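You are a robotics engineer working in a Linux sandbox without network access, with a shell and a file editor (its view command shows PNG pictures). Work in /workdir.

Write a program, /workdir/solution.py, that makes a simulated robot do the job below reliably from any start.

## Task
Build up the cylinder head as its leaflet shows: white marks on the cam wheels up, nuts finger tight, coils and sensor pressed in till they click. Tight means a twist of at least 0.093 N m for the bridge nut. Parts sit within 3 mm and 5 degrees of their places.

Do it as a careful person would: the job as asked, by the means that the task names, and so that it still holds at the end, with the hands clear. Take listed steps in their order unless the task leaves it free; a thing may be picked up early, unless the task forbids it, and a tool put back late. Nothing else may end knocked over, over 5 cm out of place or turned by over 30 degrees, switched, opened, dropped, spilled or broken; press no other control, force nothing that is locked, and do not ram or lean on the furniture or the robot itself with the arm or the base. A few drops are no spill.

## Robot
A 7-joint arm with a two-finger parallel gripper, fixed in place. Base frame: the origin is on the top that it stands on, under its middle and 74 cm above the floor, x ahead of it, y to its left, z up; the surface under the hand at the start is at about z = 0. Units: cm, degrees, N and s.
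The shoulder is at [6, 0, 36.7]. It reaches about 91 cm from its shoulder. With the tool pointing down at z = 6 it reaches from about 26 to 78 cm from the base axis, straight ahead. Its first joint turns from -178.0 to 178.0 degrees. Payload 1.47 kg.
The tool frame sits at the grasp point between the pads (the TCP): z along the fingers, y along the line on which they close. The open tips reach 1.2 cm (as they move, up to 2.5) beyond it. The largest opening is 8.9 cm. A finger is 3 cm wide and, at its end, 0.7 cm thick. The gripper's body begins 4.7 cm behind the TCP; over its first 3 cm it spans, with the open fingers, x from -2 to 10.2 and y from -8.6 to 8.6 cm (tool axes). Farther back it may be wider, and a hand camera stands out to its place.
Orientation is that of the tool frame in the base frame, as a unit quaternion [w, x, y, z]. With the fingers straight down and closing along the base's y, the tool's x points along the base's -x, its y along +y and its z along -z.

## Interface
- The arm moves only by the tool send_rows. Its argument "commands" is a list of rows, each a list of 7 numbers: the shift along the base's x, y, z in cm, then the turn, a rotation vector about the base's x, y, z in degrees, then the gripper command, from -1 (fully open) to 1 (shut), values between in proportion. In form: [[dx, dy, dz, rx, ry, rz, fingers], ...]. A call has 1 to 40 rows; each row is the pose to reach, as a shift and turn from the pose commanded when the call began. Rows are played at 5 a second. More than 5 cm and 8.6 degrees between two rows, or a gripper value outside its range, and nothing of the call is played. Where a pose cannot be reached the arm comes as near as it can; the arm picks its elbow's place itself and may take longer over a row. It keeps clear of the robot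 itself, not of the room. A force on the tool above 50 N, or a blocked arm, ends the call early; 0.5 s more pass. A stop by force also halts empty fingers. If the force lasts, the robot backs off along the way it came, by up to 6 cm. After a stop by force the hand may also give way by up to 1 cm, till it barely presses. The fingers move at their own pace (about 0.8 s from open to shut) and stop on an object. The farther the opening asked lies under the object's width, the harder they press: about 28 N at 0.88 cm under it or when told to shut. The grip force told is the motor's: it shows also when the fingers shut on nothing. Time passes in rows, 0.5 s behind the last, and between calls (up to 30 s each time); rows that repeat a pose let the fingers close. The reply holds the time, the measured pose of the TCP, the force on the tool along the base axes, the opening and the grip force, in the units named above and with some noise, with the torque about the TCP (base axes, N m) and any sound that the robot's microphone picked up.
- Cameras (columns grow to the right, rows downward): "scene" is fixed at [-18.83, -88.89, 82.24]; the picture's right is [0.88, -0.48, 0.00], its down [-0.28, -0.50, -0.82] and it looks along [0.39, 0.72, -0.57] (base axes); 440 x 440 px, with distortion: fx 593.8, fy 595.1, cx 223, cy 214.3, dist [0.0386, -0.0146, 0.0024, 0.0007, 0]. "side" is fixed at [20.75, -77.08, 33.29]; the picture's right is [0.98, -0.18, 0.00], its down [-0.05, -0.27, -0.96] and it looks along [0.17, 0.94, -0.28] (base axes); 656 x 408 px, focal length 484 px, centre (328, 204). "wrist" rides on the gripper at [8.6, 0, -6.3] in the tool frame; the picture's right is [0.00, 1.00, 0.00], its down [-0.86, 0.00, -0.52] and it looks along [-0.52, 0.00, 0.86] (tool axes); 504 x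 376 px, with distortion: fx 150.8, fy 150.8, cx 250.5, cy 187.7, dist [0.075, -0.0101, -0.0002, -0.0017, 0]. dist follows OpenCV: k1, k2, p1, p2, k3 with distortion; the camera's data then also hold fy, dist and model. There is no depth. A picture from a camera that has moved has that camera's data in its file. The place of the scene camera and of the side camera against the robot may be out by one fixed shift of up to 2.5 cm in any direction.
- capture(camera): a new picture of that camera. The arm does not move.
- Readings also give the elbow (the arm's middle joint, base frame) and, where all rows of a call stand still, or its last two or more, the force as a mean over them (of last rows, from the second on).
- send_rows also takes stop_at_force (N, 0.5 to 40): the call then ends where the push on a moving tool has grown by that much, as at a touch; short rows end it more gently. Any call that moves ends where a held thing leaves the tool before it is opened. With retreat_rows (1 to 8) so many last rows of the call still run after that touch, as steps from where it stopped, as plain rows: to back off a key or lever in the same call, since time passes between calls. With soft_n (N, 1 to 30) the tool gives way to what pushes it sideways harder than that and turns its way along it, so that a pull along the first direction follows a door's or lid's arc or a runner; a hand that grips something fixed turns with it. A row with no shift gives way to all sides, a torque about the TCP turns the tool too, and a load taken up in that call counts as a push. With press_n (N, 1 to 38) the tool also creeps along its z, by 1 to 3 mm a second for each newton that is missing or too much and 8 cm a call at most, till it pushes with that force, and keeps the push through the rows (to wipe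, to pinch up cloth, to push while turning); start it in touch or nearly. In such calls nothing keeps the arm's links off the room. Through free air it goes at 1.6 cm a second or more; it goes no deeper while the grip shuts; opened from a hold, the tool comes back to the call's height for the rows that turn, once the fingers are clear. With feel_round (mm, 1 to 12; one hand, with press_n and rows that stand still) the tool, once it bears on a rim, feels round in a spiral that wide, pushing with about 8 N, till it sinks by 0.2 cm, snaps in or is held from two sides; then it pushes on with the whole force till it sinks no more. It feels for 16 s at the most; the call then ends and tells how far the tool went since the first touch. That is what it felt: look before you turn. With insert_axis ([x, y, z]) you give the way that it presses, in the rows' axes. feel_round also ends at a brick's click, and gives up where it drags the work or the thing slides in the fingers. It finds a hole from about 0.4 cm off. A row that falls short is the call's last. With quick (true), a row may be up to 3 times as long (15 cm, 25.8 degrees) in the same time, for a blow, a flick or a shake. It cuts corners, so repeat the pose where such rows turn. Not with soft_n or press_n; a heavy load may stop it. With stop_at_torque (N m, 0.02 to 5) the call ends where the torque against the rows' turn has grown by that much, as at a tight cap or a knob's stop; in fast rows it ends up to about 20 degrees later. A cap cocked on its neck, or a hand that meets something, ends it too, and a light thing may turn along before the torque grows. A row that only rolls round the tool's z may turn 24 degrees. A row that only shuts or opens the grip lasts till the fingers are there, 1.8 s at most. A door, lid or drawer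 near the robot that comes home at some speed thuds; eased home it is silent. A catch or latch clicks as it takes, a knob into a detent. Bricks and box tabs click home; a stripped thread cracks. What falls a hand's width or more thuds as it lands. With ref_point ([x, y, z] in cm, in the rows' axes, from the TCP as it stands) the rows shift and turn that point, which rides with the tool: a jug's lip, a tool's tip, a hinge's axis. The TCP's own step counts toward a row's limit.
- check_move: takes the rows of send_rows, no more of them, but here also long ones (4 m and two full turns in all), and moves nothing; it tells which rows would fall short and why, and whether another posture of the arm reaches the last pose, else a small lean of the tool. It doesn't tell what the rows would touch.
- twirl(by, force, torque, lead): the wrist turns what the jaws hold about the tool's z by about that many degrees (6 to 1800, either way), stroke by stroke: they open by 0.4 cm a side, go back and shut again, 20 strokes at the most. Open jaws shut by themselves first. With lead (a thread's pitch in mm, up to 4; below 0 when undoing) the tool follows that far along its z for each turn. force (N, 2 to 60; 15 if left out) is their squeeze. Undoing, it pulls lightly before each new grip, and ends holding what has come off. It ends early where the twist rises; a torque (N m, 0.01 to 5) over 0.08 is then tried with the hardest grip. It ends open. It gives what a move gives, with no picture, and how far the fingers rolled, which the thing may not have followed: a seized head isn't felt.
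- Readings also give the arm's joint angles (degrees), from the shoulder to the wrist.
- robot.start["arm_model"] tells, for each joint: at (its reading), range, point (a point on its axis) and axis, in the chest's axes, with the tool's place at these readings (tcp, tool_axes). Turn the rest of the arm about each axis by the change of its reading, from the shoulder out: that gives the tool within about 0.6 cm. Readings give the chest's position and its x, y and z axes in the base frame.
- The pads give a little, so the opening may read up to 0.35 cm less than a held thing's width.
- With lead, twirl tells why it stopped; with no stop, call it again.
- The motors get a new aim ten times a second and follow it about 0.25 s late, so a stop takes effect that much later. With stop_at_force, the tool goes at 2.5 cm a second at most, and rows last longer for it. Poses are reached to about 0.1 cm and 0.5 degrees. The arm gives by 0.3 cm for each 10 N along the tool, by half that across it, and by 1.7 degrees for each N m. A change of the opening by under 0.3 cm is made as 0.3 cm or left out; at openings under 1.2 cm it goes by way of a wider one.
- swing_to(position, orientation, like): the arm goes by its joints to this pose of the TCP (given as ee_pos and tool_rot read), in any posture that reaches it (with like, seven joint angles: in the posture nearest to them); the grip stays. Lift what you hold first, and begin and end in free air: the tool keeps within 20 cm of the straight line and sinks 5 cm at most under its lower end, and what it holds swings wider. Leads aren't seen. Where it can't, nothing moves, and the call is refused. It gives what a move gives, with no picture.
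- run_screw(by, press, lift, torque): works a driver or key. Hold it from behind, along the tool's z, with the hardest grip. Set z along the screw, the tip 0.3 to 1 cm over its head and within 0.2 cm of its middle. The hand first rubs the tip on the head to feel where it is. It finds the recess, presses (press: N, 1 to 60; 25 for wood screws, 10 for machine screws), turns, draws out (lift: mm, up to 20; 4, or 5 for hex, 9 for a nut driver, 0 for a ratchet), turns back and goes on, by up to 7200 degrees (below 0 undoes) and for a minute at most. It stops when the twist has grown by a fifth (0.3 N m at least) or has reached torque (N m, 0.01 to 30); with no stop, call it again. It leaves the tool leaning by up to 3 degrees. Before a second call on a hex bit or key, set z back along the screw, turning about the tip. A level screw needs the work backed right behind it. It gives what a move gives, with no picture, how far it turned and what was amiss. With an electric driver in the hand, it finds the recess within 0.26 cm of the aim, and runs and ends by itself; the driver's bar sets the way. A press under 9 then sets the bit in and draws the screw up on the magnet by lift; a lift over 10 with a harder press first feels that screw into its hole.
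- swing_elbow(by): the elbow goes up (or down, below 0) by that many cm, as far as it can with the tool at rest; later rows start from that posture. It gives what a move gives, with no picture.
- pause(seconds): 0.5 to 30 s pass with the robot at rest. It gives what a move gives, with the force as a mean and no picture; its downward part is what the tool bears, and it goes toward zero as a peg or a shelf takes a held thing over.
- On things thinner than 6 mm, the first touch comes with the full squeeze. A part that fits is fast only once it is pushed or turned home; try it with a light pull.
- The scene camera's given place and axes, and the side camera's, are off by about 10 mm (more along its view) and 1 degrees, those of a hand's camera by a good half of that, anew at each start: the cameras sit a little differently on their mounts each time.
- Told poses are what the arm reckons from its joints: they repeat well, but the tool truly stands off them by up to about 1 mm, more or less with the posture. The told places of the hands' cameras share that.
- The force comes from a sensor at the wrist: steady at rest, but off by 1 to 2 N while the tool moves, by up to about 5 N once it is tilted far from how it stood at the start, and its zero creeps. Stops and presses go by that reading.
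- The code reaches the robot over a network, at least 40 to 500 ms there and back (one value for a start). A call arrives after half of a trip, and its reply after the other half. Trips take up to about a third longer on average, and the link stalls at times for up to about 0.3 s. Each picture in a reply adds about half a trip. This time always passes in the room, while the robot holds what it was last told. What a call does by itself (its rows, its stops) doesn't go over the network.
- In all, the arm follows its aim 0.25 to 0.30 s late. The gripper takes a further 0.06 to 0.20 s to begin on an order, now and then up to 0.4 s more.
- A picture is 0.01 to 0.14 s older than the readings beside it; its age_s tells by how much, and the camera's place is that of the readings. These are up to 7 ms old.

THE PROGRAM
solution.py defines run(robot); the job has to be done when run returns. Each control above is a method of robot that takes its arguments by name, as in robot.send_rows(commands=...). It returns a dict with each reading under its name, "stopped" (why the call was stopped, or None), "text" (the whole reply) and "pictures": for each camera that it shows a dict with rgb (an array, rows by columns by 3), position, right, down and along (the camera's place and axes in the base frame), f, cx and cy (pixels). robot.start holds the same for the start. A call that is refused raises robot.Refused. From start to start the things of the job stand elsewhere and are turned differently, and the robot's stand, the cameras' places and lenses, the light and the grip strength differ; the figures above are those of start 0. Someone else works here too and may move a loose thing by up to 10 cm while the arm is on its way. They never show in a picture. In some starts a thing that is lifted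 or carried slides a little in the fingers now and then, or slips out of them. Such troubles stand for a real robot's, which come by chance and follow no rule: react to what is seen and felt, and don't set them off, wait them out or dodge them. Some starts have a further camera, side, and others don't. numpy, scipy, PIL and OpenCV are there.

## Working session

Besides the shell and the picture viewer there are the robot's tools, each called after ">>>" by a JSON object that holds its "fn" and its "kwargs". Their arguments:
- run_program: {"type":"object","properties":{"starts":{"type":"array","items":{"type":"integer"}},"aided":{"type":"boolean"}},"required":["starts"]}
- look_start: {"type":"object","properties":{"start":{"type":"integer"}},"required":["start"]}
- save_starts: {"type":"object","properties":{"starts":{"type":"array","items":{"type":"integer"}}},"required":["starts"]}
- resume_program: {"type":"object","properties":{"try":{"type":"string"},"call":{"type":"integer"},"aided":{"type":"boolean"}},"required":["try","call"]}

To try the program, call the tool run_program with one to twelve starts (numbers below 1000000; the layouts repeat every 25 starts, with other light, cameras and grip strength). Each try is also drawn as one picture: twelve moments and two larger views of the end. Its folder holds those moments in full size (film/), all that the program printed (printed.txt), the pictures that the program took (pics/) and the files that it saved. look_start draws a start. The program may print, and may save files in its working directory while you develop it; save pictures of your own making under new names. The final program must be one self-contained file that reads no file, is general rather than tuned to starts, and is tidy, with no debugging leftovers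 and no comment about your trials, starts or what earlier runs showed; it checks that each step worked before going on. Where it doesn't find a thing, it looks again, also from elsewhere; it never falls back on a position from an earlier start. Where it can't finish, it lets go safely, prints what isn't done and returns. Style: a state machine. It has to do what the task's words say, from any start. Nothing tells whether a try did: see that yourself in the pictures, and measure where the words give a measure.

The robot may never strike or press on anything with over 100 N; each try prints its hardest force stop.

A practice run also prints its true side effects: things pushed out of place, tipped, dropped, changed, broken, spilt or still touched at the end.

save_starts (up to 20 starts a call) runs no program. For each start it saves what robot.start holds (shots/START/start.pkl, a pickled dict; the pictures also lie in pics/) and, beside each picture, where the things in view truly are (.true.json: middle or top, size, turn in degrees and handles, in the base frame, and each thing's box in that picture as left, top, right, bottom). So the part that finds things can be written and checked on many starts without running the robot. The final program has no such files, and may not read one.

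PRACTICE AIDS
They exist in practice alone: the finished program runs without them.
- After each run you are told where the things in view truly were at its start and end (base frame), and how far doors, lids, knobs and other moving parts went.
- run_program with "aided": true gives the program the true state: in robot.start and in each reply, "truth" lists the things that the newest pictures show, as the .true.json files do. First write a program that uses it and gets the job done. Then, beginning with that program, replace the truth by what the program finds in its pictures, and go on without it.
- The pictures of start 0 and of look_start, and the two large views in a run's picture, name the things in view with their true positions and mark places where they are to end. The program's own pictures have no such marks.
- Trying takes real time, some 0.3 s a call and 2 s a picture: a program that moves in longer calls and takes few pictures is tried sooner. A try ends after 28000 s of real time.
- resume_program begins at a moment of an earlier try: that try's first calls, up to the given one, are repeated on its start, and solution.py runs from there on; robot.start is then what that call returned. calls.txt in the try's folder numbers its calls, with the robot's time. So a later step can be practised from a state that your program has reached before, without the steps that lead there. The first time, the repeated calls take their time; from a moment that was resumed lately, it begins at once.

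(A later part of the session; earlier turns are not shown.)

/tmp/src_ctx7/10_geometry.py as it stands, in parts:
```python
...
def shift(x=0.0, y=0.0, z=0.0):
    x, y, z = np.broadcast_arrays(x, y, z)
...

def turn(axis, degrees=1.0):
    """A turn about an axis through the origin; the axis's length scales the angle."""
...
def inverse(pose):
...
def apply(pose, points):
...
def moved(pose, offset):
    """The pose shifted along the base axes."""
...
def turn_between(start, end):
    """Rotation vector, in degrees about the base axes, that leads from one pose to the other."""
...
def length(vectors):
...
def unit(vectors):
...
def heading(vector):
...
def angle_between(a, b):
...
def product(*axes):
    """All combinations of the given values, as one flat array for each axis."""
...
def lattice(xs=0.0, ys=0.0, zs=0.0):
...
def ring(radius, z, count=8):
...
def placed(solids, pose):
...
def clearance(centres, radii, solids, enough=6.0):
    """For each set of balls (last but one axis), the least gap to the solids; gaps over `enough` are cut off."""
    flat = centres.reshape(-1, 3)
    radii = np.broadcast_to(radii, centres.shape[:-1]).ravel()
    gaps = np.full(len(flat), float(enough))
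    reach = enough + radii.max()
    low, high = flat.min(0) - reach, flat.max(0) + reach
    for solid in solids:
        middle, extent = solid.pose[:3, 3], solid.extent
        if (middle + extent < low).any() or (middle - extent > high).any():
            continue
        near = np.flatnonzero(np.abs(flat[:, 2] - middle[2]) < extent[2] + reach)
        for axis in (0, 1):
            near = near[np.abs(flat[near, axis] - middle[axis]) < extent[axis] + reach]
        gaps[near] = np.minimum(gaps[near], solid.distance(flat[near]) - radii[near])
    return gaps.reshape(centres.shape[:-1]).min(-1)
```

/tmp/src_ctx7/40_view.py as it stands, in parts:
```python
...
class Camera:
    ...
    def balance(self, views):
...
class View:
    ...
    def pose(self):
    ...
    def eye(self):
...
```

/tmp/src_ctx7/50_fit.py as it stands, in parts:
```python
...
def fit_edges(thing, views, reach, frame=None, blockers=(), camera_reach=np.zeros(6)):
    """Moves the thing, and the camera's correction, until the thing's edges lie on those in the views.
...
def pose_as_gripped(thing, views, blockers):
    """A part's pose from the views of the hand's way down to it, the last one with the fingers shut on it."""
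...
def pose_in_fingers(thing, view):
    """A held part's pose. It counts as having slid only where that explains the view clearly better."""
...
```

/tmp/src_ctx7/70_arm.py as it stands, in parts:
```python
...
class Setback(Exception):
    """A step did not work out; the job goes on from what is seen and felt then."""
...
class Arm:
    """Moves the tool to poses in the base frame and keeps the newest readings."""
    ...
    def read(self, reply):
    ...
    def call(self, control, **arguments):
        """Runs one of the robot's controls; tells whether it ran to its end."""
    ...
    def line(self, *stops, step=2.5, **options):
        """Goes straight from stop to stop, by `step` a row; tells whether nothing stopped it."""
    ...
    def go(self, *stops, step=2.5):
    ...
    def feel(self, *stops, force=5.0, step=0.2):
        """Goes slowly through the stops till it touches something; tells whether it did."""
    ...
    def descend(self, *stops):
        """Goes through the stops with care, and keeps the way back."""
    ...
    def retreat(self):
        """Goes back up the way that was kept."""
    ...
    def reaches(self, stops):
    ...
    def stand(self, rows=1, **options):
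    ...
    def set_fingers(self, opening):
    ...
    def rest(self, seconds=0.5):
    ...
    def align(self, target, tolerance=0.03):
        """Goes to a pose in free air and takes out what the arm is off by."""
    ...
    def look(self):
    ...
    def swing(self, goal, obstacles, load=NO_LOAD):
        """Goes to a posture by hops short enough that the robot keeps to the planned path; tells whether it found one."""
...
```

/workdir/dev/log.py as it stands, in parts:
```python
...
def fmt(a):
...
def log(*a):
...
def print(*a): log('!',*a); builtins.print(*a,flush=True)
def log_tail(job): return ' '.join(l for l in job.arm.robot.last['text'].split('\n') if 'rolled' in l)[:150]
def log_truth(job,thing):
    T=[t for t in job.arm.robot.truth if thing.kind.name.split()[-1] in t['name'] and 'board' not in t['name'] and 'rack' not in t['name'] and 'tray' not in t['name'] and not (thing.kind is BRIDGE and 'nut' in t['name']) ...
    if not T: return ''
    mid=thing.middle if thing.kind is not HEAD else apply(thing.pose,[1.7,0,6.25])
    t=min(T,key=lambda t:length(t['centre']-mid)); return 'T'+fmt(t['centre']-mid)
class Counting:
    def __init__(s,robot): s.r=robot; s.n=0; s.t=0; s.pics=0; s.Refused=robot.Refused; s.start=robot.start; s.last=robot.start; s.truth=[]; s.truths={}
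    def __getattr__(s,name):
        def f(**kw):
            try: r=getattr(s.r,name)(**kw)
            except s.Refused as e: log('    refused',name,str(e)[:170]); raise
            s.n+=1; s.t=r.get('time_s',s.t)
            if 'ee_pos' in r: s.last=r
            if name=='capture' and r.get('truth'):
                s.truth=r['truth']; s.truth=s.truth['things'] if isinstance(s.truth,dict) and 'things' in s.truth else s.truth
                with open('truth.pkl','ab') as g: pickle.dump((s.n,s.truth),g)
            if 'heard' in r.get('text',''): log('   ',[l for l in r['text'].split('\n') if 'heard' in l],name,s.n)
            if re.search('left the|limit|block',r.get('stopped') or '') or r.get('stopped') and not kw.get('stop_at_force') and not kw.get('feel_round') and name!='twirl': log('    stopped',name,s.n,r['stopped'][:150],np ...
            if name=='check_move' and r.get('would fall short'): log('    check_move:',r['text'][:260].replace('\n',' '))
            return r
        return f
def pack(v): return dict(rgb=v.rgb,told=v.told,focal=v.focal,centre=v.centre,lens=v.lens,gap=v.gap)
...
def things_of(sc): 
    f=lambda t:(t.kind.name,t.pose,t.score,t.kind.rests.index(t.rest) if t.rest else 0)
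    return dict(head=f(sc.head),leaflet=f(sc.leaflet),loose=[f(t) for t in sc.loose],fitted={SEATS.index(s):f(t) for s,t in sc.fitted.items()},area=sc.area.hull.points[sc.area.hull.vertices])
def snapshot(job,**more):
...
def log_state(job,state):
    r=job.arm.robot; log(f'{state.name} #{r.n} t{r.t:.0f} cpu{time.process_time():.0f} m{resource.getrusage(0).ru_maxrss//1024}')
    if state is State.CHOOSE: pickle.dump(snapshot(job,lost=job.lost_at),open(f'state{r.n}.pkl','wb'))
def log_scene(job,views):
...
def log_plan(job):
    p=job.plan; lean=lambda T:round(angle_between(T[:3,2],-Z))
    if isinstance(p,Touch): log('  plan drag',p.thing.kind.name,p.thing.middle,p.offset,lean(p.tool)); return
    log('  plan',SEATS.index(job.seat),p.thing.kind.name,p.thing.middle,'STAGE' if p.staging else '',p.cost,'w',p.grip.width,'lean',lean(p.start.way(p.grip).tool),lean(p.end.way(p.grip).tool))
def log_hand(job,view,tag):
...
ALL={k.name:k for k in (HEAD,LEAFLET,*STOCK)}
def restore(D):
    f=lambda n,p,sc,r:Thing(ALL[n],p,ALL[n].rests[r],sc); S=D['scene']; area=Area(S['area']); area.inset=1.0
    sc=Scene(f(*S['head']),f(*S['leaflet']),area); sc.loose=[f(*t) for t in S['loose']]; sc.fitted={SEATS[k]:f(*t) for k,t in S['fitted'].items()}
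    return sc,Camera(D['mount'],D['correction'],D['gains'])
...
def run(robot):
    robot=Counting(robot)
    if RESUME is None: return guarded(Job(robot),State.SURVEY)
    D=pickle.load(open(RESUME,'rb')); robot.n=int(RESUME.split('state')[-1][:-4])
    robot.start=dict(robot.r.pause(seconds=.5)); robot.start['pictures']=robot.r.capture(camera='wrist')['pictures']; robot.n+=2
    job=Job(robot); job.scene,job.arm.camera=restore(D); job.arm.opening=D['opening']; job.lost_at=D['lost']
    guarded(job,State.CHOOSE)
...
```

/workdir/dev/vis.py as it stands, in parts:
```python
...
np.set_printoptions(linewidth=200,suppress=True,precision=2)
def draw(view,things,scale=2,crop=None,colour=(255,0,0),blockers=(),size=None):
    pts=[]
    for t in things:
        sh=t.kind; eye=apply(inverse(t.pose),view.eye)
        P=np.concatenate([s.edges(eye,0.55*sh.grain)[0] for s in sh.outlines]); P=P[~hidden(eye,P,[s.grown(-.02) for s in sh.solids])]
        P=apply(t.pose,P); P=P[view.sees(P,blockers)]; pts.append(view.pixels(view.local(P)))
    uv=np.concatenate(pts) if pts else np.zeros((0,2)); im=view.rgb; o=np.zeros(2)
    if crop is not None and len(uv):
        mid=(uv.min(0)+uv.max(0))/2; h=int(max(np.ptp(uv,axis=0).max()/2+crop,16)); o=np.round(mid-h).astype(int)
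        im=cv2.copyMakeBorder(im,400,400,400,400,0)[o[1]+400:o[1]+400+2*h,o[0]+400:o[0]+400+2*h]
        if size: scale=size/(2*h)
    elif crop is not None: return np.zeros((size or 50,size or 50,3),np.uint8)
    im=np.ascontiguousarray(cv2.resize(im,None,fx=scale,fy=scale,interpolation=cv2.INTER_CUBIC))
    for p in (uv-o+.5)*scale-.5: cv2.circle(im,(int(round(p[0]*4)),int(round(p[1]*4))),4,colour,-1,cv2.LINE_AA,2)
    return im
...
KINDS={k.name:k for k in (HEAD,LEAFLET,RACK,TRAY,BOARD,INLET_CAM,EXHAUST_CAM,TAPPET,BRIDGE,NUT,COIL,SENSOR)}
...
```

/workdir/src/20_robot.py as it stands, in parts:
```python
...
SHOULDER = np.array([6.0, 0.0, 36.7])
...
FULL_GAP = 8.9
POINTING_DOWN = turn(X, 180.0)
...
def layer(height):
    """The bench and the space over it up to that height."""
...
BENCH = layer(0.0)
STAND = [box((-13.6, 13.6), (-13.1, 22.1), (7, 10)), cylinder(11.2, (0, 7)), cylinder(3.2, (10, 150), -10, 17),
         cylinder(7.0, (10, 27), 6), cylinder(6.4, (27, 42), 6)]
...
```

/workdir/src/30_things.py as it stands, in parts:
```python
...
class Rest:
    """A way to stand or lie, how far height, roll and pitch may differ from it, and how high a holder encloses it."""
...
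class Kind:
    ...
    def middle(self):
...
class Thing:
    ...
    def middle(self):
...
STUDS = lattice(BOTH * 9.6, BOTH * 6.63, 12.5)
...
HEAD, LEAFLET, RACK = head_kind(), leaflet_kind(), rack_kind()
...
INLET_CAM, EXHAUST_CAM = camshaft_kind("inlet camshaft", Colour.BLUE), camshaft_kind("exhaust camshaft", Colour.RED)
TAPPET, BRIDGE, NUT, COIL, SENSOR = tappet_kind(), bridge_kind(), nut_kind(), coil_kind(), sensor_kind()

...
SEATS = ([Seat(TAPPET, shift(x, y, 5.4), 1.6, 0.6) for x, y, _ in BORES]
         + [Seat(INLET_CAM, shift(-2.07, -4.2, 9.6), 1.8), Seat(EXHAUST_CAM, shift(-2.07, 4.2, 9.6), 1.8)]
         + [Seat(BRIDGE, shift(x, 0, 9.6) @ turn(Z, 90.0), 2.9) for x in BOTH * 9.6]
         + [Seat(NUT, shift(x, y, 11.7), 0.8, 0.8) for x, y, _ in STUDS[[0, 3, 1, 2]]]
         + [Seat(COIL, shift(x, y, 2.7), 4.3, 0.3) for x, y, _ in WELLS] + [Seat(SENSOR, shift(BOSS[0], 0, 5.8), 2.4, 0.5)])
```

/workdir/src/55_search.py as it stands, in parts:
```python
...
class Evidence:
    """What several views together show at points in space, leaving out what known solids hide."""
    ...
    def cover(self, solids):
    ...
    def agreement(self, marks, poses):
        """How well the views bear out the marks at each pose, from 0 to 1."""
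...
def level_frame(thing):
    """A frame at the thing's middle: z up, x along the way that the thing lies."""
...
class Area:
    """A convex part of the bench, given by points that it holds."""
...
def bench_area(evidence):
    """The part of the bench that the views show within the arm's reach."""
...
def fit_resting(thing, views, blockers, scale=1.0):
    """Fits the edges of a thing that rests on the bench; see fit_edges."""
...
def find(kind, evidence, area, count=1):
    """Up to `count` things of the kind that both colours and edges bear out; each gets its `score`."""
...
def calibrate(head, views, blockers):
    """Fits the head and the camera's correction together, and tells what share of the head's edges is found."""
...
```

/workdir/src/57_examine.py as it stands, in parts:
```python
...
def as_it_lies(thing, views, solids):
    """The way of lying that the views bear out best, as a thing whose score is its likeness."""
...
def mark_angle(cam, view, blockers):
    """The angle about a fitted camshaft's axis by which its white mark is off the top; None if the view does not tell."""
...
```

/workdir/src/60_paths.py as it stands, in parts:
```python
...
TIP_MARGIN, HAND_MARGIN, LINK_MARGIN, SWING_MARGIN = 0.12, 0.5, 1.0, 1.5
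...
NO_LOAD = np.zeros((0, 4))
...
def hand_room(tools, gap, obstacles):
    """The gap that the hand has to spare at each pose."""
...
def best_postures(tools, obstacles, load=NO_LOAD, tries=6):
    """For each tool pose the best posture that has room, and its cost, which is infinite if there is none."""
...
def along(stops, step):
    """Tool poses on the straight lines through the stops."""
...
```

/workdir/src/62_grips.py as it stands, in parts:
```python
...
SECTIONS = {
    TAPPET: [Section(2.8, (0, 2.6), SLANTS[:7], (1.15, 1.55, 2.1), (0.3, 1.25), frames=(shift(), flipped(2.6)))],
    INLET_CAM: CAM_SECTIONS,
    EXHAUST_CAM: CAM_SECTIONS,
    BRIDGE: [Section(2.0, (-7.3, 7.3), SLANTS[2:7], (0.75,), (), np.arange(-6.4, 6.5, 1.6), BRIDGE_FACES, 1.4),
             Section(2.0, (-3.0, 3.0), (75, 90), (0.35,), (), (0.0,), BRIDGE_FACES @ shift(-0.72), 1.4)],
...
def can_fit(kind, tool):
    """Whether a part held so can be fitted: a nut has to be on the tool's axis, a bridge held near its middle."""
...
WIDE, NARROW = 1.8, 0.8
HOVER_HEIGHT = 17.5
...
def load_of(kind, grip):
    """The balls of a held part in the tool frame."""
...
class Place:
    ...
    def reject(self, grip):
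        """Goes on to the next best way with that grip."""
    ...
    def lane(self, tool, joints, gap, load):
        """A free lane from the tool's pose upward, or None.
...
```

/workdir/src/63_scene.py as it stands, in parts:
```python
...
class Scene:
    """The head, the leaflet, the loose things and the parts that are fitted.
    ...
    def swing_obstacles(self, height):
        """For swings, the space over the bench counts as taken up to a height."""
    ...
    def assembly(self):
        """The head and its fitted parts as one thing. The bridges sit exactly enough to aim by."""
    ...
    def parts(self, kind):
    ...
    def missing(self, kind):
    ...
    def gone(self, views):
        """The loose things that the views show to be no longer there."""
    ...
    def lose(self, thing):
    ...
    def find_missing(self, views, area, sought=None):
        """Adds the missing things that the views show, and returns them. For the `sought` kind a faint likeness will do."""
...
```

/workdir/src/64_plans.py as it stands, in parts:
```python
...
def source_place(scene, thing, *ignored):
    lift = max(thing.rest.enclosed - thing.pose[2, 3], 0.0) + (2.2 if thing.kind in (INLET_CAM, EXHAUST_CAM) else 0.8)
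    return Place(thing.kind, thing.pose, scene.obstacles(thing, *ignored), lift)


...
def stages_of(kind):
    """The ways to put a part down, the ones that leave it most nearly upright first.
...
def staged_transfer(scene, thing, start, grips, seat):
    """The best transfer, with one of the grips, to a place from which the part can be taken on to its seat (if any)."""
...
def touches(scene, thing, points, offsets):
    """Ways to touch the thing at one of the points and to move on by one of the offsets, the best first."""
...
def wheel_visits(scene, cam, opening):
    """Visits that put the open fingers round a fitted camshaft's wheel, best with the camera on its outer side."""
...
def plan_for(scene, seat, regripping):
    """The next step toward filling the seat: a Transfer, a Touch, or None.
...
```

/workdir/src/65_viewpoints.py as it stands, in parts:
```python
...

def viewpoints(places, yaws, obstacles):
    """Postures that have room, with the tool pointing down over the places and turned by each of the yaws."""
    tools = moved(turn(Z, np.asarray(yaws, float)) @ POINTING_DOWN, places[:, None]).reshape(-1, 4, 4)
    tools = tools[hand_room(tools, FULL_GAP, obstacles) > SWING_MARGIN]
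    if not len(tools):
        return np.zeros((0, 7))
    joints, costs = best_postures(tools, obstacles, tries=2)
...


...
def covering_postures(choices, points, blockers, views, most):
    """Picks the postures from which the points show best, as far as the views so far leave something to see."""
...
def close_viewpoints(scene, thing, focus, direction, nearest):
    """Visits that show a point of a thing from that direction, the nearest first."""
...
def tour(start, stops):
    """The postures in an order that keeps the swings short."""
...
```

```bash
cd /workdir && cat > src/80_job.py <<'E'


# ---------------------------------------------------------------------------------------------------------
# The job
# ---------------------------------------------------------------------------------------------------------

NUT_TORQUE, NUT_PITCH, NUT_LEAST_TRAVEL = 0.125, 1.25, 0.45
MARK_AIM, MARK_LIMIT, WHEEL_OPENING = 1.5, 4.5, 7.1
SETBACKS_PER_SEAT = 20
SEARCH_ROUNDS = ((18, 5), (32, 8), (200, 14))
OBLIQUE = unit(ring(1.0, 1.0, 4))


class State(Enum):
    SURVEY = auto()      # find the head and everything else, and measure the camera's mounting
    CHOOSE = auto()      # decide on the next step
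    SEARCH = auto()      # look for things that are not where they were
    EXAMINE = auto()     # see which way up a part lies that was found again
    DRAG = auto()        # draw a part out to where it can be gripped
    PICK = auto()        # grip a part and lift it
    CARRY = auto()       # take it over its seat or over a free spot
    SET_DOWN = auto()    # put it on the bench to grip it anew
    INSERT = auto()      # lower it into its seat
    START_NUT = auto()   # turn a nut till its thread has taken
    TIGHTEN = auto()     # run it down and tighten it
    PRESS = auto()       # press a part home with the finger tips
    CHECK = auto()       # see that the part sits as it should
    READ_MARKS = auto()  # see that the white marks are up; work on the head can roll the camshafts
    TURN_CAM = auto()    # turn a camshaft by its wheel
    RECOVER = auto()     # get clear after a setback
    FINISH = auto()      # clear the hand and report
    DONE = auto()


@dataclass
class Quest:
    """A search for a kind of thing round a spot. It widens with each round and keeps its views."""
    kind: Kind
    spot: np.ndarray
    rounds: int = 0
    views: list = field(default_factory=list)


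class Job:
    def __init__(self, robot):
        self.arm, self.scene = Arm(robot), None
        self.seat = self.plan = self.way = self.grip = self.quest = self.fault = None
        self.angles = {}
        self.setbacks = self.misfits = self.presses = self.turns = 0
        self.unchecked = self.regripping = False

    def run(self, state=State.SURVEY):
        while state is not State.DONE:
            log_state(self, state)
            try:
                state = getattr(self, state.name.lower())()
            except Setback as setback:
                print(f"{state.name.lower()}: {setback}")
                self.setbacks += 1
                state = State.RECOVER if self.setbacks <= SETBACKS_PER_SEAT else State.FINISH

    def fail(self, fault):
        self.fault = fault
        return State.FINISH

    # ----- getting about -----

    def arrive(self, lane, tool, load=NO_LOAD):
        """Swings to the top of a lane; tells whether the arm can go down it to the tool pose."""
        obstacles = self.scene.swing_obstacles(7.5 if len(load) else 11.0)
        return self.arm.swing(lane.joints, obstacles, load) and self.arm.reaches([*lane.stops[::-1], tool])

    def arrive_at_one(self, visits):
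        """Swings over the first of the visits that the arm can make, and returns that one, or None."""
        return next((visit for visit in itertools.islice(visits, 4) if self.arrive(visit.lane, visit.tool)), None)

    # ----- looking round -----

    def look_from(self, stops, obstacles):
        return [self.arm.look() for joints in tour(self.arm.joints, stops) if self.arm.swing(joints, obstacles)]

    def look_over(self, area, known, most):
        """New views of an area of the bench, chosen to add most to the known ones."""
        blockers, points = STAND + self.scene.solids(*self.scene.loose), area.spots(3.5) + 1.5 * Z
        points = points[(clearance(points[:, None], 0.0, blockers) > 0) & (length(points - SHOULDER * X) < 88)]
        azimuth, radius = product(np.arange(-135.0, 136, 15), [30.0, 42, 54, 64])
        places = apply(turn(Z, azimuth) @ shift(radius, 0, 22), 0 * X) + SHOULDER * X
        places = places[length(places[:, None, :2] - points[:, :2]).min(1, initial=np.inf) < 16]
        obstacles = self.scene.swing_obstacles(15.0)
        choices = viewpoints(places, np.arange(0, 360, 60), obstacles)
        return self.look_from(covering_postures(choices, points, blockers, known, most), obstacles)

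    def look_at_head(self):
        obstacles, stops = self.scene.swing_obstacles(14.5), []
        for yaw, side, height in zip(np.arange(0.0, 360, 45), [6, 6, -6, -6] * 2, [18.5, 24] * 4):
            places = apply(shift(*self.scene.head.pose[:3, 3]) @ turn(Z, yaw), lattice([-5, -9, -1], [side, 0, -side], height))
            stops += list(viewpoints(places, [yaw], obstacles)[:1])
        return self.look_from(stops, obstacles)

    def close_views(self, thing, focus, directions, nearest):
        """Takes, one by one, close views of a point of a thing from those of the directions that can be had."""
        arm = self.arm
        arm.set_fingers(FULL_GAP)
        for direction in directions:
            visit = self.arrive_at_one(close_viewpoints(self.scene, thing, focus, direction, nearest))
            if visit:
                arm.descend(*visit.lane.stops[-2::-1], visit.tool)
                view = arm.look()
                arm.retreat()
                yield view

    def survey(self):
        arm, unknown = self.arm, [layer(28.0)]
        arm.go(moved(arm.pose, max(35 - arm.pose[2, 3], 0) * Z))
        azimuths = np.arange(-105.0, 106, 30) + 10 * (self.setbacks % 3)
        tools = moved(turn(Z, azimuths) @ shift(43, 0, 34) @ turn(Z, -90.0 + 60 * self.setbacks) @ POINTING_DOWN, SHOULDER * X)
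        joints, costs = best_postures(tools, unknown)
        views = self.look_from(sorted(joints[np.isfinite(costs)], key=lambda q: q[0] + q[2]), unknown)
        arm.camera.balance(views)
        evidence = Evidence(views, list(STAND))
        area = bench_area(evidence)
        leaflets = find(LEAFLET, evidence, area)
        evidence.cover([solid for leaflet in leaflets for solid in leaflet.solids])
        heads = find(HEAD, evidence, area)
        if not heads or not leaflets:
            raise Setback("the head or its leaflet was not found")
        scene = self.scene = Scene(heads[0], leaflets[0], area)
        views += self.look_at_head()
        blockers = STAND + scene.leaflet.solids
        scene.head = (find(HEAD, Evidence(views, list(blockers)), Area([scene.head.middle], 12)) or heads)[0]
        share = calibrate(scene.head, views, blockers)
        log("head", share, scene.head.pose[:2, 3], heading(scene.head.pose[:3, 0]), arm.camera.correction[:3, 3], turn_between(np.eye(4), arm.camera.correction))
        if share < 0.45:
            self.scene = None
            raise Setback("the head could not be measured")
        fit_resting(scene.leaflet, views, STAND + scene.head.solids)
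        scene.area = bench_area(Evidence(views, STAND + scene.solids()))
        views += self.look_over(scene.area, views, 10)
        scene.find_missing(views, scene.area)
        log_scene(self, views)
        return State.CHOOSE

    def search(self):
        scene, quest, spots = self.scene, self.quest, self.scene.area.spots(2.0)
        radius, count = SEARCH_ROUNDS[min(quest.rounds, len(SEARCH_ROUNDS) - 1)]
        near = spots[length((spots - quest.spot)[:, :2]) < radius]
        area = Area(near, 1.0) if len(near) > 30 else scene.area
        if quest.rounds >= len(SEARCH_ROUNDS):
            self.setbacks += 4
            scene.mistaken = []
        self.arm.set_fingers(FULL_GAP)
        views = self.look_over(area, quest.views, count)
        quest.rounds, quest.views = quest.rounds + 1, quest.views + views
        for thing in scene.gone(views):
            log("  gone", thing.kind.name, thing.middle)
            scene.lose(thing)
        scene.unsure += [thing for thing in scene.find_missing(quest.views, area, quest.kind) if thing.kind in SECTIONS]
        log_scene(self, quest.views)
        return State.CHOOSE if self.setbacks <= SETBACKS_PER_SEAT else State.FINISH

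    def examine(self):
        """Looks at the part from above, and then along and across the way that it seems to lie."""
        scene, far = self.scene, self.quest.views
        thing = scene.unsure.pop()
        kind, solids, nearest = thing.kind, scene.solids(thing), 8.0 + thing.kind.size
        views = list(self.close_views(thing, thing.middle, [Z], nearest))
        anchor = Area([apply(thing.pose, kind.marks[0].points[0])], 2.0)
        seen = as_it_lies((find(kind, Evidence(views + far, STAND + solids), anchor) or [thing])[0], views or far, solids)
        log("  first", angle_between(seen.pose[:3, 2], Z), seen.score, seen.middle - thing.middle)
        if seen.score > 0.2:
            views += self.close_views(thing, seen.middle, OBLIQUE @ level_frame(seen)[:3, :3].T, nearest)
            seen = as_it_lies(seen, views if len(views) > 1 else views + far, solids)
        log_examined(self, thing, seen, views)
        scene.loose.remove(thing)
        if seen.score > 0.4:
            scene.loose.append(replace(seen, examined=True))
        else:
            scene.mistaken.append(thing)
            scene.unsure += [thing for thing in scene.find_missing(far, Area([self.quest.spot], 20), kind) if thing.kind in SECTIONS]
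            raise Setback(f"what looked like a {kind.name} is none")
        return State.CHOOSE

    def look_for(self, thing, reason):
        """Has a loose thing looked for anew."""
        self.scene.lose(thing)
        self.quest = Quest(thing.kind, thing.middle)
        raise Setback(f"the {thing.kind.name} {reason}")

    def confirm(self, thing, views):
        """Measures a part that is about to be touched. A small one has to match well, or it may have been upset."""
        solids = STAND + self.scene.solids(thing)
        log_before = thing.middle
        edges = fit_resting(thing, views, solids, 1.2) or 0.0
        colours = Evidence(views, solids).agreement(thing.kind.marks, thing.pose[None])[0]
        log("  confirm", edges, colours, thing.middle, thing.middle - log_before, log_truth(self, thing))
        if edges < 0.22 or not thing.examined and (colours < 0.4 or edges < (0.5 if thing.kind in (TAPPET, NUT) else 0.3)):
            self.look_for(thing, "is not where it was")

    def locate_head(self, views):
        """The head's pose as the views show it round the seat, or as it was if they do not tell."""
        scene, head = self.scene, self.scene.assembly()
        held = placed(self.seat.kind.solids, views[-1].tool @ inverse(self.grip.tool)) if self.grip else []
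        blockers = STAND + scene.solids(scene.head, *scene.fitted.values()) + held
        edges = fit_edges(head, views, [0.25, 0.25, 0.2, 0, 0, 0.3], shift(*(head.pose @ self.seat.pose)[:3, 3]), blockers)
        log("  head", edges, (head.pose @ self.seat.pose - scene.head.pose @ self.seat.pose)[:3, 3], log_truth(self, scene.head))
        return head.pose if (edges or 0.0) > 0.3 else scene.head.pose

    # ----- deciding -----

    def choose(self):
        scene, quest = self.scene, self.quest
        self.seat = next((seat for seat in SEATS if seat not in scene.fitted), None)
        if self.seat is None:
            return State.FINISH
        if scene.unsure:
            return State.EXAMINE
        if quest and (not quest.rounds or scene.missing(quest.kind) and quest.rounds < len(SEARCH_ROUNDS)):
            return State.SEARCH
        if not scene.parts(self.seat.kind):
            if not quest or quest.kind is not self.seat.kind:
                self.quest = Quest(self.seat.kind, scene.head.middle, len(SEARCH_ROUNDS) - 1)
            return State.SEARCH
        self.quest, self.plan = None, plan_for(scene, self.seat, self.regripping)
        if self.plan is None:
            self.setbacks += 4
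            self.look_for(scene.parts(self.seat.kind)[0], "cannot be taken to its seat")
        log_plan(self)
        return State.PICK if isinstance(self.plan, Transfer) else State.DRAG

    # ----- taking parts -----

    def approach(self, thing, lane, tool):
        """Goes down the lane to just short of a part. Returns the tool pose that suits where the part is seen
        to be, and the views of it."""
        held_as, views = inverse(thing.pose) @ tool, [self.arm.look()]
        self.confirm(thing, views)
        for other in self.scene.gone(views) if not self.setbacks else ():
            if length(other.middle - thing.middle) < 16 + other.kind.size:
                self.quest = Quest(other.kind, other.middle)
                raise Setback(f"the {other.kind.name} seems to have been moved")
        tool, planned = thing.pose @ held_as, tool
        if length(tool[:3, 3] - planned[:3, 3]) > 1.0 or length(turn_between(tool, planned)) > 10:
            raise Setback(f"the {thing.kind.name} lies differently")
        self.arm.descend(*lane.stops[-2::-1], moved(tool, 3.0 * unit(lane.stops[0][:3, 3] - planned[:3, 3])))
        views.append(self.arm.look())
        self.confirm(thing, views)
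        return thing.pose @ held_as, views

    def drag(self):
        arm, touch = self.arm, self.plan
        arm.set_fingers(0.0)
        if not self.arrive(touch.lane, touch.tool):
            raise Setback(f"the {touch.thing.kind.name} is out of reach")
        tool, _ = self.approach(touch.thing, touch.lane, touch.tool)
        arm.descend(tool)
        if not arm.feel(moved(tool, -1.0 * Z), force=3, step=0.1):
            self.look_for(touch.thing, "was not felt")
        log("  touch", arm.pose[:3, 3] - tool[:3, 3], arm.force)
        arm.line(moved(arm.pose, touch.offset), step=0.3, press_n=6, insert_axis=[0, 0, -1])
        log("  dragged", arm.pose[:3, 3] - tool[:3, 3], arm.force, arm.stopped)
        arm.trail = touch.way_out.stops[::-1]
        self.look_for(touch.thing, "was drawn out, to be gripped")

    def pick(self):
        arm, plan, thing = self.arm, self.plan, self.plan.thing
        while True:
            way = plan.start.way(plan.grip)
            if way is None:
                plan.grip.cost += 1.0
                raise Setback(f"the {thing.kind.name} is out of reach")
            arm.set_fingers(way.opening)
            if self.arrive(way.empty, way.tool):
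                break
            plan.start.reject(plan.grip)
        tool, views = self.approach(thing, way.empty, way.tool)
        tool = moved(tool, max(0.1 - hand_room(tool, way.opening, [BENCH]), 0) * Z)
        arm.align(moved(tool, 2.0 * unit(way.empty.stops[0][:3, 3] - way.tool[:3, 3])))
        if arm.feel(tool, force=4, step=0.25):
            if length(arm.pose[:3, 3] - tool[:3, 3]) > 0.35:
                plan.grip.cost += 0.5
                self.look_for(thing, "has something in the fingers' way")
            arm.go(moved(arm.pose, 0.12 * Z))
        arm.set_fingers(0.0)
        log("  shut", arm.gap, plan.grip.width, arm.pose[:3, 3] - tool[:3, 3], arm.force)
        if abs(arm.gap + 0.05 - plan.grip.width) > 0.4:
            arm.set_fingers(way.opening)
            plan.grip.cost += 0.5
            self.look_for(thing, "was not gripped as planned")
        views.append(arm.look())
        self.scene.loose.remove(thing)
        held = Thing(thing.kind, thing.pose @ inverse(plan.start.pose) @ way.part)
        self.grip = replace(plan.grip, tool=inverse(pose_as_gripped(held, views, STAND + self.scene.solids())) @ views[-1].tool)
        log_hand(self, views[-1], "ref")
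        self.misfits, arm.clicked, carried_by = 0, False, arm.pose[:3, 3] - way.tool[:3, 3]
        arm.trail = [moved(stop, carried_by * [1, 1, 0]) for stop in way.loaded.stops[::-1]]
        arm.retreat()
        return State.CARRY

    def holds(self):
        return self.arm.gap > self.grip.width - 0.8

    def look_at_grip(self):
        """Brings the held part's pose in the fingers up to date, and returns the view that shows it."""
        view, kind = self.arm.look(), self.plan.thing.kind
        if not self.holds():
            raise Setback(f"the {kind.name} slipped out")
        log_hand(self, view, "now")
        self.grip = replace(self.grip, tool=inverse(pose_in_fingers(Thing(kind, view.tool @ inverse(self.grip.tool)), view)) @ view.tool)
        return view

    def carry(self):
        arm, plan, thing = self.arm, self.plan, self.plan.thing
        self.look_at_grip()
        error = inverse(plan.grip.tool) @ self.grip.tool
        if length(error[:3, 3]) > 0.45 or length(turn_between(np.eye(4), error)) > 5:
            plan.grip = replace(self.grip, fits=can_fit(thing.kind, self.grip.tool))
        for _ in range(6):
            if not plan.end.way(plan.grip) or not plan.stage and (not plan.grip.fits or self.misfits > 2):
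                thing.pose = arm.pose @ inverse(self.grip.tool)
                detour = staged_transfer(self.scene, thing, None, [plan.grip], None)
                if detour is None:
                    break
                plan.end, plan.stage = detour.end, detour.stage
            self.way = plan.end.way(plan.grip)
            if self.arrive(self.way.loaded, self.way.tool, load_of(thing.kind, self.grip)):
                return State.SET_DOWN if plan.stage else State.INSERT
            plan.end.reject(plan.grip)
        raise Setback(f"no place was found for the {thing.kind.name}")

    # ----- putting parts down and in -----

    def let_go(self):
        """Opens the fingers, and keeps the empty hand's lane as the way back."""
        arm, self.grip = self.arm, None
        off = (arm.pose[:3, 3] - self.way.tool[:3, 3]) * [1, 1, 0]
        arm.trail = [moved(stop, off) for stop in self.way.empty.stops[::-1]]
        arm.set_fingers(self.way.opening)

    def leave_in_seat(self):
        self.plan.thing.pose = self.scene.head.pose @ self.seat.pose
        self.scene.fitted[self.seat], self.unchecked, self.presses, self.turns = self.plan.thing, True, 0, 0
        self.let_go()
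        self.arm.retreat()

    def set_down(self):
        arm, way, stage, kind = self.arm, self.way, self.plan.stage, self.plan.thing.kind
        arm.descend(*[moved(stop, 1.0 * Z) for stop in way.loaded.stops[-2::-1]])
        self.look_at_grip()
        goal = way.part @ self.grip.tool
        goal = moved(goal, max((0.1 if stage.height else -0.3) - hand_room(goal, way.opening, [BENCH]), 0) * Z)
        arm.align(moved(goal, 1.2 * Z))
        if arm.feel(moved(goal, (0.0 if stage.height else -0.6) * Z), force=3, step=0.12) and arm.pose[2, 3] > goal[2, 3] + 0.9:
            self.plan.end.ways[self.plan.grip], self.quest = None, Quest(kind, way.part[:3, 3])
            raise Setback("the spot for setting the part down is taken")
        log("  down", arm.pose[:3, 3] - goal[:3, 3], arm.stopped)
        thing = Thing(kind, moved(way.part, -stage.height * Z), stage.rest)
        self.scene.loose.append(thing)
        if stage is not stages_of(kind)[0]:
            self.scene.lose(thing)
            self.quest = Quest(kind, thing.middle)
        self.setbacks, self.regripping = self.setbacks + 1, True
        self.let_go()
        arm.retreat()
        return State.CHOOSE

    def insert(self):
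        arm, way, seat = self.arm, self.way, self.seat
        self.misfits += 1
        views = [self.look_at_grip()]
        arm.descend(*way.loaded.stops[-2::-1])
        views.append(self.look_at_grip())
        goal = self.locate_head(views) @ inverse(self.scene.head.pose) @ way.part @ self.grip.tool
        arm.align(moved(goal, (seat.entry - seat.release + 0.5) * Z))

        def height():
            return arm.pose[2, 3] - goal[2, 3]

        touched = arm.feel(moved(goal, (0.0 if seat.kind is TAPPET else -0.6) * Z), force=4, step=0.15)
        log("  lowered", touched, height(), arm.force, arm.gap)
        for options in ({}, {"feel_round": 5}):
            if height() > 0.4 and self.holds() and seat.kind is not NUT:
                arm.stand(6, press_n=8, insert_axis=[0, 0, -1], **options)
                log("  pressed", options, height(), arm.pose[:2, 3] - goal[:2, 3], arm.force, arm.stopped)
        arm.trail.append(moved(arm.pose, 2.0 * Z))
        if height() > 0.45 or not self.holds() or not touched and seat.kind is not TAPPET:
            raise Setback(f"the {seat.kind.name} did not go in")
        if seat.kind is NUT:
            return State.START_NUT
        self.leave_in_seat()
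        return State.PRESS if seat.clicks and not arm.clicked else State.CHECK

    def start_nut(self):
        """Turns the nut back a little and then on, under a light push, till a light pull no longer lifts it."""
        arm, touching = self.arm, self.arm.pose
        back = float(np.clip(-25, -165 - arm.joints[6], 105 - arm.joints[6]))
        for offset in np.r_[[0 * X], ring(0.2, 0, 4)]:
            start = moved(touching, offset)
            if offset.any():
                arm.align(moved(start, 0.5 * Z))
                arm.feel(moved(start, -0.5 * Z), force=3, step=0.12)
            axis = apply(arm.pose @ inverse(self.grip.tool), 0 * X)
            for angle in (back, 60.0):
                arm.line(moved(turn(-Z, angle) @ moved(arm.pose, -axis), axis), press_n=3, insert_axis=[0, 0, -1])
            arm.go(moved(arm.pose, 0.1 * Z))
            log_before = arm.pose[2, 3]
            taken = arm.feel(moved(arm.pose, 0.5 * Z), force=3, step=0.08)
            log("  thread", taken, log_before - touching[2, 3], arm.pose[2, 3] - touching[2, 3], arm.force, arm.gap)
            if not self.holds():
                break
            if taken:
                arm.go(moved(arm.pose, -0.1 * Z))
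                return State.TIGHTEN
        raise Setback("the nut's thread did not take")

    def tighten(self):
        arm, start, tight = self.arm, self.arm.pose[2, 3], False
        try:
            for _ in range(7):
                arm.call("twirl", by=720, lead=NUT_PITCH, torque=NUT_TORQUE)
                log("  twirl", arm.pose[2, 3] - start, arm.joints[6], arm.gap, arm.stopped, log_tail(self))
                tight = "twist" in (arm.stopped or "") and start - arm.pose[2, 3] > NUT_LEAST_TRAVEL
                if tight or "nothing" in (arm.stopped or ""):
                    break
        finally:
            self.fault = None if tight else "a nut is not tight"
            self.leave_in_seat()
        return State.CHECK

    def press(self):
        arm, seat, thing = self.arm, self.seat, self.scene.fitted[self.seat]
        self.presses += 1
        top = thing.middle + (thing.kind.middle[2] + seat.release) * Z
        arm.set_fingers(0.0)
        touch = self.arrive_at_one(touches(self.scene, thing, top[None], [0 * X]))
        if not touch:
            raise Setback(f"the {thing.kind.name} is out of reach")
        arm.descend(*touch.lane.stops[-2::-1], moved(touch.tool, 1.5 * Z))
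        if arm.feel(moved(touch.tool, -1.5 * Z), force=3, step=0.1):
            log("  top", arm.pose[2, 3] - touch.tool[2, 3], arm.force)
            for force in (18, 32, None) if seat.clicks else (10,):
                if not arm.clicked:
                    arm.line(moved(arm.pose, -2.2 * Z), step=0.1, **({"stop_at_force": force} if force else {}))
                    log("  push", force, arm.pose[:3, 3] - touch.tool[:3, 3], arm.force, arm.clicked)
        arm.retreat()
        return State.CHECK

    # ----- checking -----

    def seen_in_seat(self, views):
        """The newly fitted part as the views show it, scored by its edges, and how far it stands above its seat."""
        thing, frame = self.scene.fitted[self.seat], self.locate_head(views) @ self.seat.pose
        seen, roll = Thing(thing.kind, frame, Rest(frame, (0.2, 1, 1), STUDS[0, 2])), 10 * (thing.kind in CAMS)
        seen.score = fit_edges(seen, views, [0.08 + roll / 50, 0.08, 0.7, roll, 0, 0], frame, STAND + self.scene.solids(thing)) or 0.0
        log("  check", len(views), seen.score, (inverse(frame) @ seen.pose)[:3, 3], turn_between(np.eye(4), inverse(frame) @ seen.pose)[0], log_truth(self, thing))
        return seen, seen.pose[2, 3] - frame[2, 3]

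    def check(self):
        scene, seat, thing = self.scene, self.seat, self.scene.fitted[self.seat]
        seen, height = self.seen_in_seat([self.arm.look()])
        if seen.score < 0.55 or abs(height) > 0.35 or self.fault or LOG_CLOSE:
            top = thing.middle + 0.8 * thing.kind.middle[2] * Z
            views = self.close_views(thing, top, OBLIQUE @ scene.head.pose[:3, :3].T, 8.0 + min(thing.kind.size, 6))
            views = list(itertools.islice(views, 2))
            seen, height = self.seen_in_seat(views) if views else (seen, height)
            log_views(self, "check", views)
        if seen.score < 0.25:
            del scene.fitted[seat]
            self.unchecked, self.fault, self.quest = False, None, Quest(thing.kind, thing.middle)
            raise Setback(f"the {thing.kind.name} is not in its seat")
        if self.fault:
            return State.FINISH
        if height > 0.5 or seat.clicks and not self.arm.clicked:
            if self.presses < 2 and thing.kind not in (NUT, *CAMS):
                return State.PRESS
            return self.fail(f"a {thing.kind.name} is not home")
        return State.READ_MARKS

    def read_marks(self):
        scene, self.angles = self.scene, {}
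        cams = [thing for thing in scene.fitted.values() if thing.kind in CAMS]
        if cams:
            focus = np.mean([apply(cam.pose, [-12.2, 0, 1.0]) for cam in cams], 0)
            directions = unit(lattice([-1, -0.5], [0, -0.5, 0.5], 1.2)) @ scene.head.pose[:3, :3].T
            for view in self.close_views(cams[0], focus, directions, 13.0):
                angles = {cam: mark_angle(cam, view, STAND + scene.solids(cam)) for cam in cams}
                self.angles = {cam: angle for cam, angle in angles.items() if angle is not None} | self.angles
                if len(self.angles) == len(cams):
                    break
        worst = max(map(abs, self.angles.values()), default=0.0)
        if worst > MARK_AIM and self.turns < 4:
            return State.TURN_CAM
        if worst > MARK_LIMIT:
            return self.fail("a white mark is not up")
        self.setbacks, self.regripping, self.unchecked = 0, False, False
        return State.CHOOSE

    def turn_cam(self):
        arm, cam = self.arm, max(self.angles, key=lambda cam: abs(self.angles[cam]))
        self.turns += 1
        arm.set_fingers(WHEEL_OPENING)
        visit = self.arrive_at_one(wheel_visits(self.scene, cam, WHEEL_OPENING))
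        if not visit:
            raise Setback(f"the wheel of the {cam.kind.name} is out of reach")
        arm.descend(*visit.lane.stops[-2::-1], visit.tool)
        arm.align(visit.tool)
        try:
            arm.set_fingers(0.0)
            angle = mark_angle(cam, arm.look(), STAND + self.scene.solids(cam))
            log("  wheel", arm.gap, arm.force, angle_between(visit.tool[:3, 2], -Z))
            arm.go(cam.pose @ turn(X, -(self.angles[cam] if angle is None else angle)) @ inverse(cam.pose) @ arm.pose)
            arm.rest()
        finally:
            arm.set_fingers(WHEEL_OPENING)
        arm.retreat()
        return State.READ_MARKS

    # ----- getting clear -----

    def recover(self):
        arm, scene = self.arm, self.scene
        if self.grip:
            arm.rest(1.0)
            if not self.holds():
                self.grip, self.quest = None, Quest(self.plan.thing.kind, arm.pose[:3, 3])
        arm.retreat()
        if scene is None:
            return State.SURVEY
        if self.grip:
            return State.CARRY
        higher = moved(arm.pose, max(HOVER_HEIGHT + 3 - arm.pose[2, 3], 0) * Z)
        if hand_room(along([arm.pose, higher], 1.2), arm.gap, scene.obstacles()).min() > 0 and arm.reaches([higher]):
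            arm.go(higher)
        return State.CHECK if self.unchecked else State.CHOOSE

    def finish(self):
        arm = self.arm
        with suppress(Setback):
            arm.retreat()
            if self.grip:
                self.misfits = np.inf
                self.carry()
                self.set_down()
        with suppress(Setback):
            if self.grip:
                arm.trail.append(arm.pose)
                arm.feel(moved(arm.pose, -arm.pose[2, 3] * Z), step=0.15)
                arm.set_fingers(self.grip.width + WIDE)
            arm.retreat()
            arm.go(moved(arm.pose, max(30 - arm.pose[2, 3], 0) * Z))
        left = [seat.kind.name for seat in SEATS if not self.scene or seat not in self.scene.fitted]
        undone = [self.fault] * bool(self.fault) + ["not fitted: " + ", ".join(left)] * bool(left)
        print("Not done: " + "; ".join(undone) if undone else "The cylinder head is built up.")
        return State.DONE


def run(robot):
    Job(robot).run()
E
python3 - <<'E'
def edit(p,*pairs):
    s=open(p).read()
    for a,b in pairs:
        assert s.count(a)==1,(p,a,s.count(a))
        s=s.replace(a,b)
    open(p,'w').write(s)
edit('src/30_things.py',('''TAPPET, BRIDGE, NUT, COIL, SENSOR = ''','''CAMS = INLET_CAM, EXHAUST_CAM
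TAPPET, BRIDGE, NUT, COIL, SENSOR = '''))
edit('src/64_plans.py',('thing.kind in (INLET_CAM, EXHAUST_CAM)','thing.kind in CAMS'))
edit('src/65_viewpoints.py',('''def viewpoints(places, yaws, obstacles):
    """Postures that have room, with the tool pointing down over the places and turned by each of the yaws."""
    tools = moved(turn(Z, np.asarray(yaws, float)) @ POINTING_DOWN, places[:, None]).reshape(-1, 4, 4)
    tools = tools[hand_room(tools, FULL_GAP, obstacles) > SWING_MARGIN]
''','''def viewpoints(places, yaws, obstacles):
    """Postures that have room, with the tool pointing down over the places and turned by each of the yaws."""
    tools = moved(turn(Z, np.asarray(yaws, float)) @ POINTING_DOWN, places[:, None]).reshape(-1, 4, 4)
    tools = tools[hand_room(tools, FULL_GAP, obstacles) > SWING_MARGIN]
'''))
edit('src/10_geometry.py',('''    low, high = flat.min(0) - reach, flat.max(0) + reach
''','''    low, high = flat.min(0, initial=np.inf) - reach, flat.max(0, initial=-np.inf) + reach
'''),('reach = enough + radii.max()','reach = enough + radii.max(initial=0.0)'))
edit('dev/log.py',
("t.kind.rests.index(t.rest) if t.rest else 0)","(t.rest.pose,t.rest.slack,t.rest.enclosed) if t.rest else 0)"),
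("f=lambda n,p,sc,r:Thing(ALL[n],p,ALL[n].rests[r],sc)","f=lambda n,p,sc,r:Thing(ALL[n],p,ALL[n].rests[r] if isinstance(r,int) else Rest(*r),sc)"),
("snapshot(job,lost=job.lost_at)","snapshot(job,quest=job.quest and (job.quest.kind.name,job.quest.spot,job.quest.rounds))"),
("job.lost_at=D['lost']","q=D.get('quest'); job.quest=Quest(ALL[q[0]],q[1]) if q else None"),
("'STAGE' if p.staging else ''","f'STAGE t{angle_between(p.stage.pose[:3,2],Z):.0f} h{p.stage.height}' if p.stage else ''"),
("class Counting:","""LOG_CLOSE=True
def log_tilt(thing):
    T=[t for t in Counting.me.truth if t['name']==thing.kind.name]; return f"tilt{T[0].get('tilt')}" if T else ''
def log_views(job,tag,views): pickle.dump(snapshot(job,views=[pack(v) for v in views],seat=SEATS.index(job.seat),truth=job.arm.robot.truth),open(f'{tag}{job.arm.robot.n}.pkl','wb'))
def log_examined(job,thing,seen,views):
    log('  examined',seen.kind.name,len(views),'tilt',angle_between(seen.pose[:3,2],Z),'score',seen.score,seen.middle,log_truth(job,seen))
    pickle.dump(snapshot(job,views=[pack(v) for v in views],far=[pack(v) for v in job.quest.views[:8]],kind=thing.kind.name,pose=thing.pose,seen=seen.pose),open(f'exam{job.arm.robot.n}.pkl','wb'))
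class Counting:"""),
("s.r=robot; s.n=0;","Counting.me=s; s.r=robot; s.n=0;"),
("return 'T'+fmt(t['centre']-mid)","return 'T'+fmt(t['centre']-mid)+f\"t{t.get('tilt')}\""))
edit('dev/vis.py',("""def restore(D):
    f=lambda n,p,sc,r:Thing(KINDS[n],p,KINDS[n].rests[r],sc)""","""def restore(D):
    f=lambda n,p,sc,r:Thing(KINDS[n],p,KINDS[n].rests[r] if isinstance(r,int) else Rest(*r),sc)"""),
("def draw(view","core.log=lambda *a:None; core.log_tilt=lambda *a:''\ndef draw(view"))
E
./build.sh dev/log.py; cat dev/p5.py
```

```text
2644 solution.py
from vis import *
def scene_of(s):
    V,T,area=load(s); area.inset=1
    for t in T:
        if 'shaft' in t.kind.name and 'rack' not in t.kind.name: t.rest=t.kind.rests[2]
    sc=Scene(T[1],T[0],area); sc.loose=T[2:]
    if length(sc.head.pose[:3,3]-head_truth(s)[:3,3])>1: sc.head.pose=head_truth(s)
    return V,sc
def test(s):
    V,sc=scene_of(s); out=[]; t0=time.process_time(); staged=[]
    lean=lambda T:angle_between(T[:3,2],-Z)
    for seat in SEATS:
        for k in range(5):
            t1=time.process_time(); p=plan_for(sc,seat,staged); dt=time.process_time()-t1; dt=f' {dt:.0f}s' if dt>4 else ''
            if p is None: out.append(f'{seat.kind.name} NONE {[t.middle.round(0) for t in sc.parts(seat.kind)]}{dt}'); break
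            t=p.thing; tag=f"{t.kind.name[:3]}({t.middle[0]:.0f},{t.middle[1]:.0f})"
            if isinstance(p,Touch): out.append(f"{tag} DRAG {p.offset[:2].round(0)} l{lean(p.tool):.0f}{dt}"); t.pose=moved(t.pose,p.offset); continue
            a,b=p.start.way(p.grip),p.end.way(p.grip)
            if p.staging or p.cost>LIM or dt: out.append(f"{tag} {'STAGE ' if p.staging else ''}{p.cost:.1f} l{lean(a.tool):.0f}>{lean(b.tool):.0f}{dt}")
            if p.staging: t.pose=b.part; t.rest=t.kind.rests[0]; staged.append(t); continue
            sc.loose.remove(t); t.pose=sc.head.pose@seat.pose; sc.fitted[seat]=t; break
    print(s,f'{time.process_time()-t0:.0f}s',' | '.join(out),flush=True)
if __name__=='__main__':
    LIM=float(sys.argv[1])
    for s in map(int,sys.argv[2:]): test(s)
```

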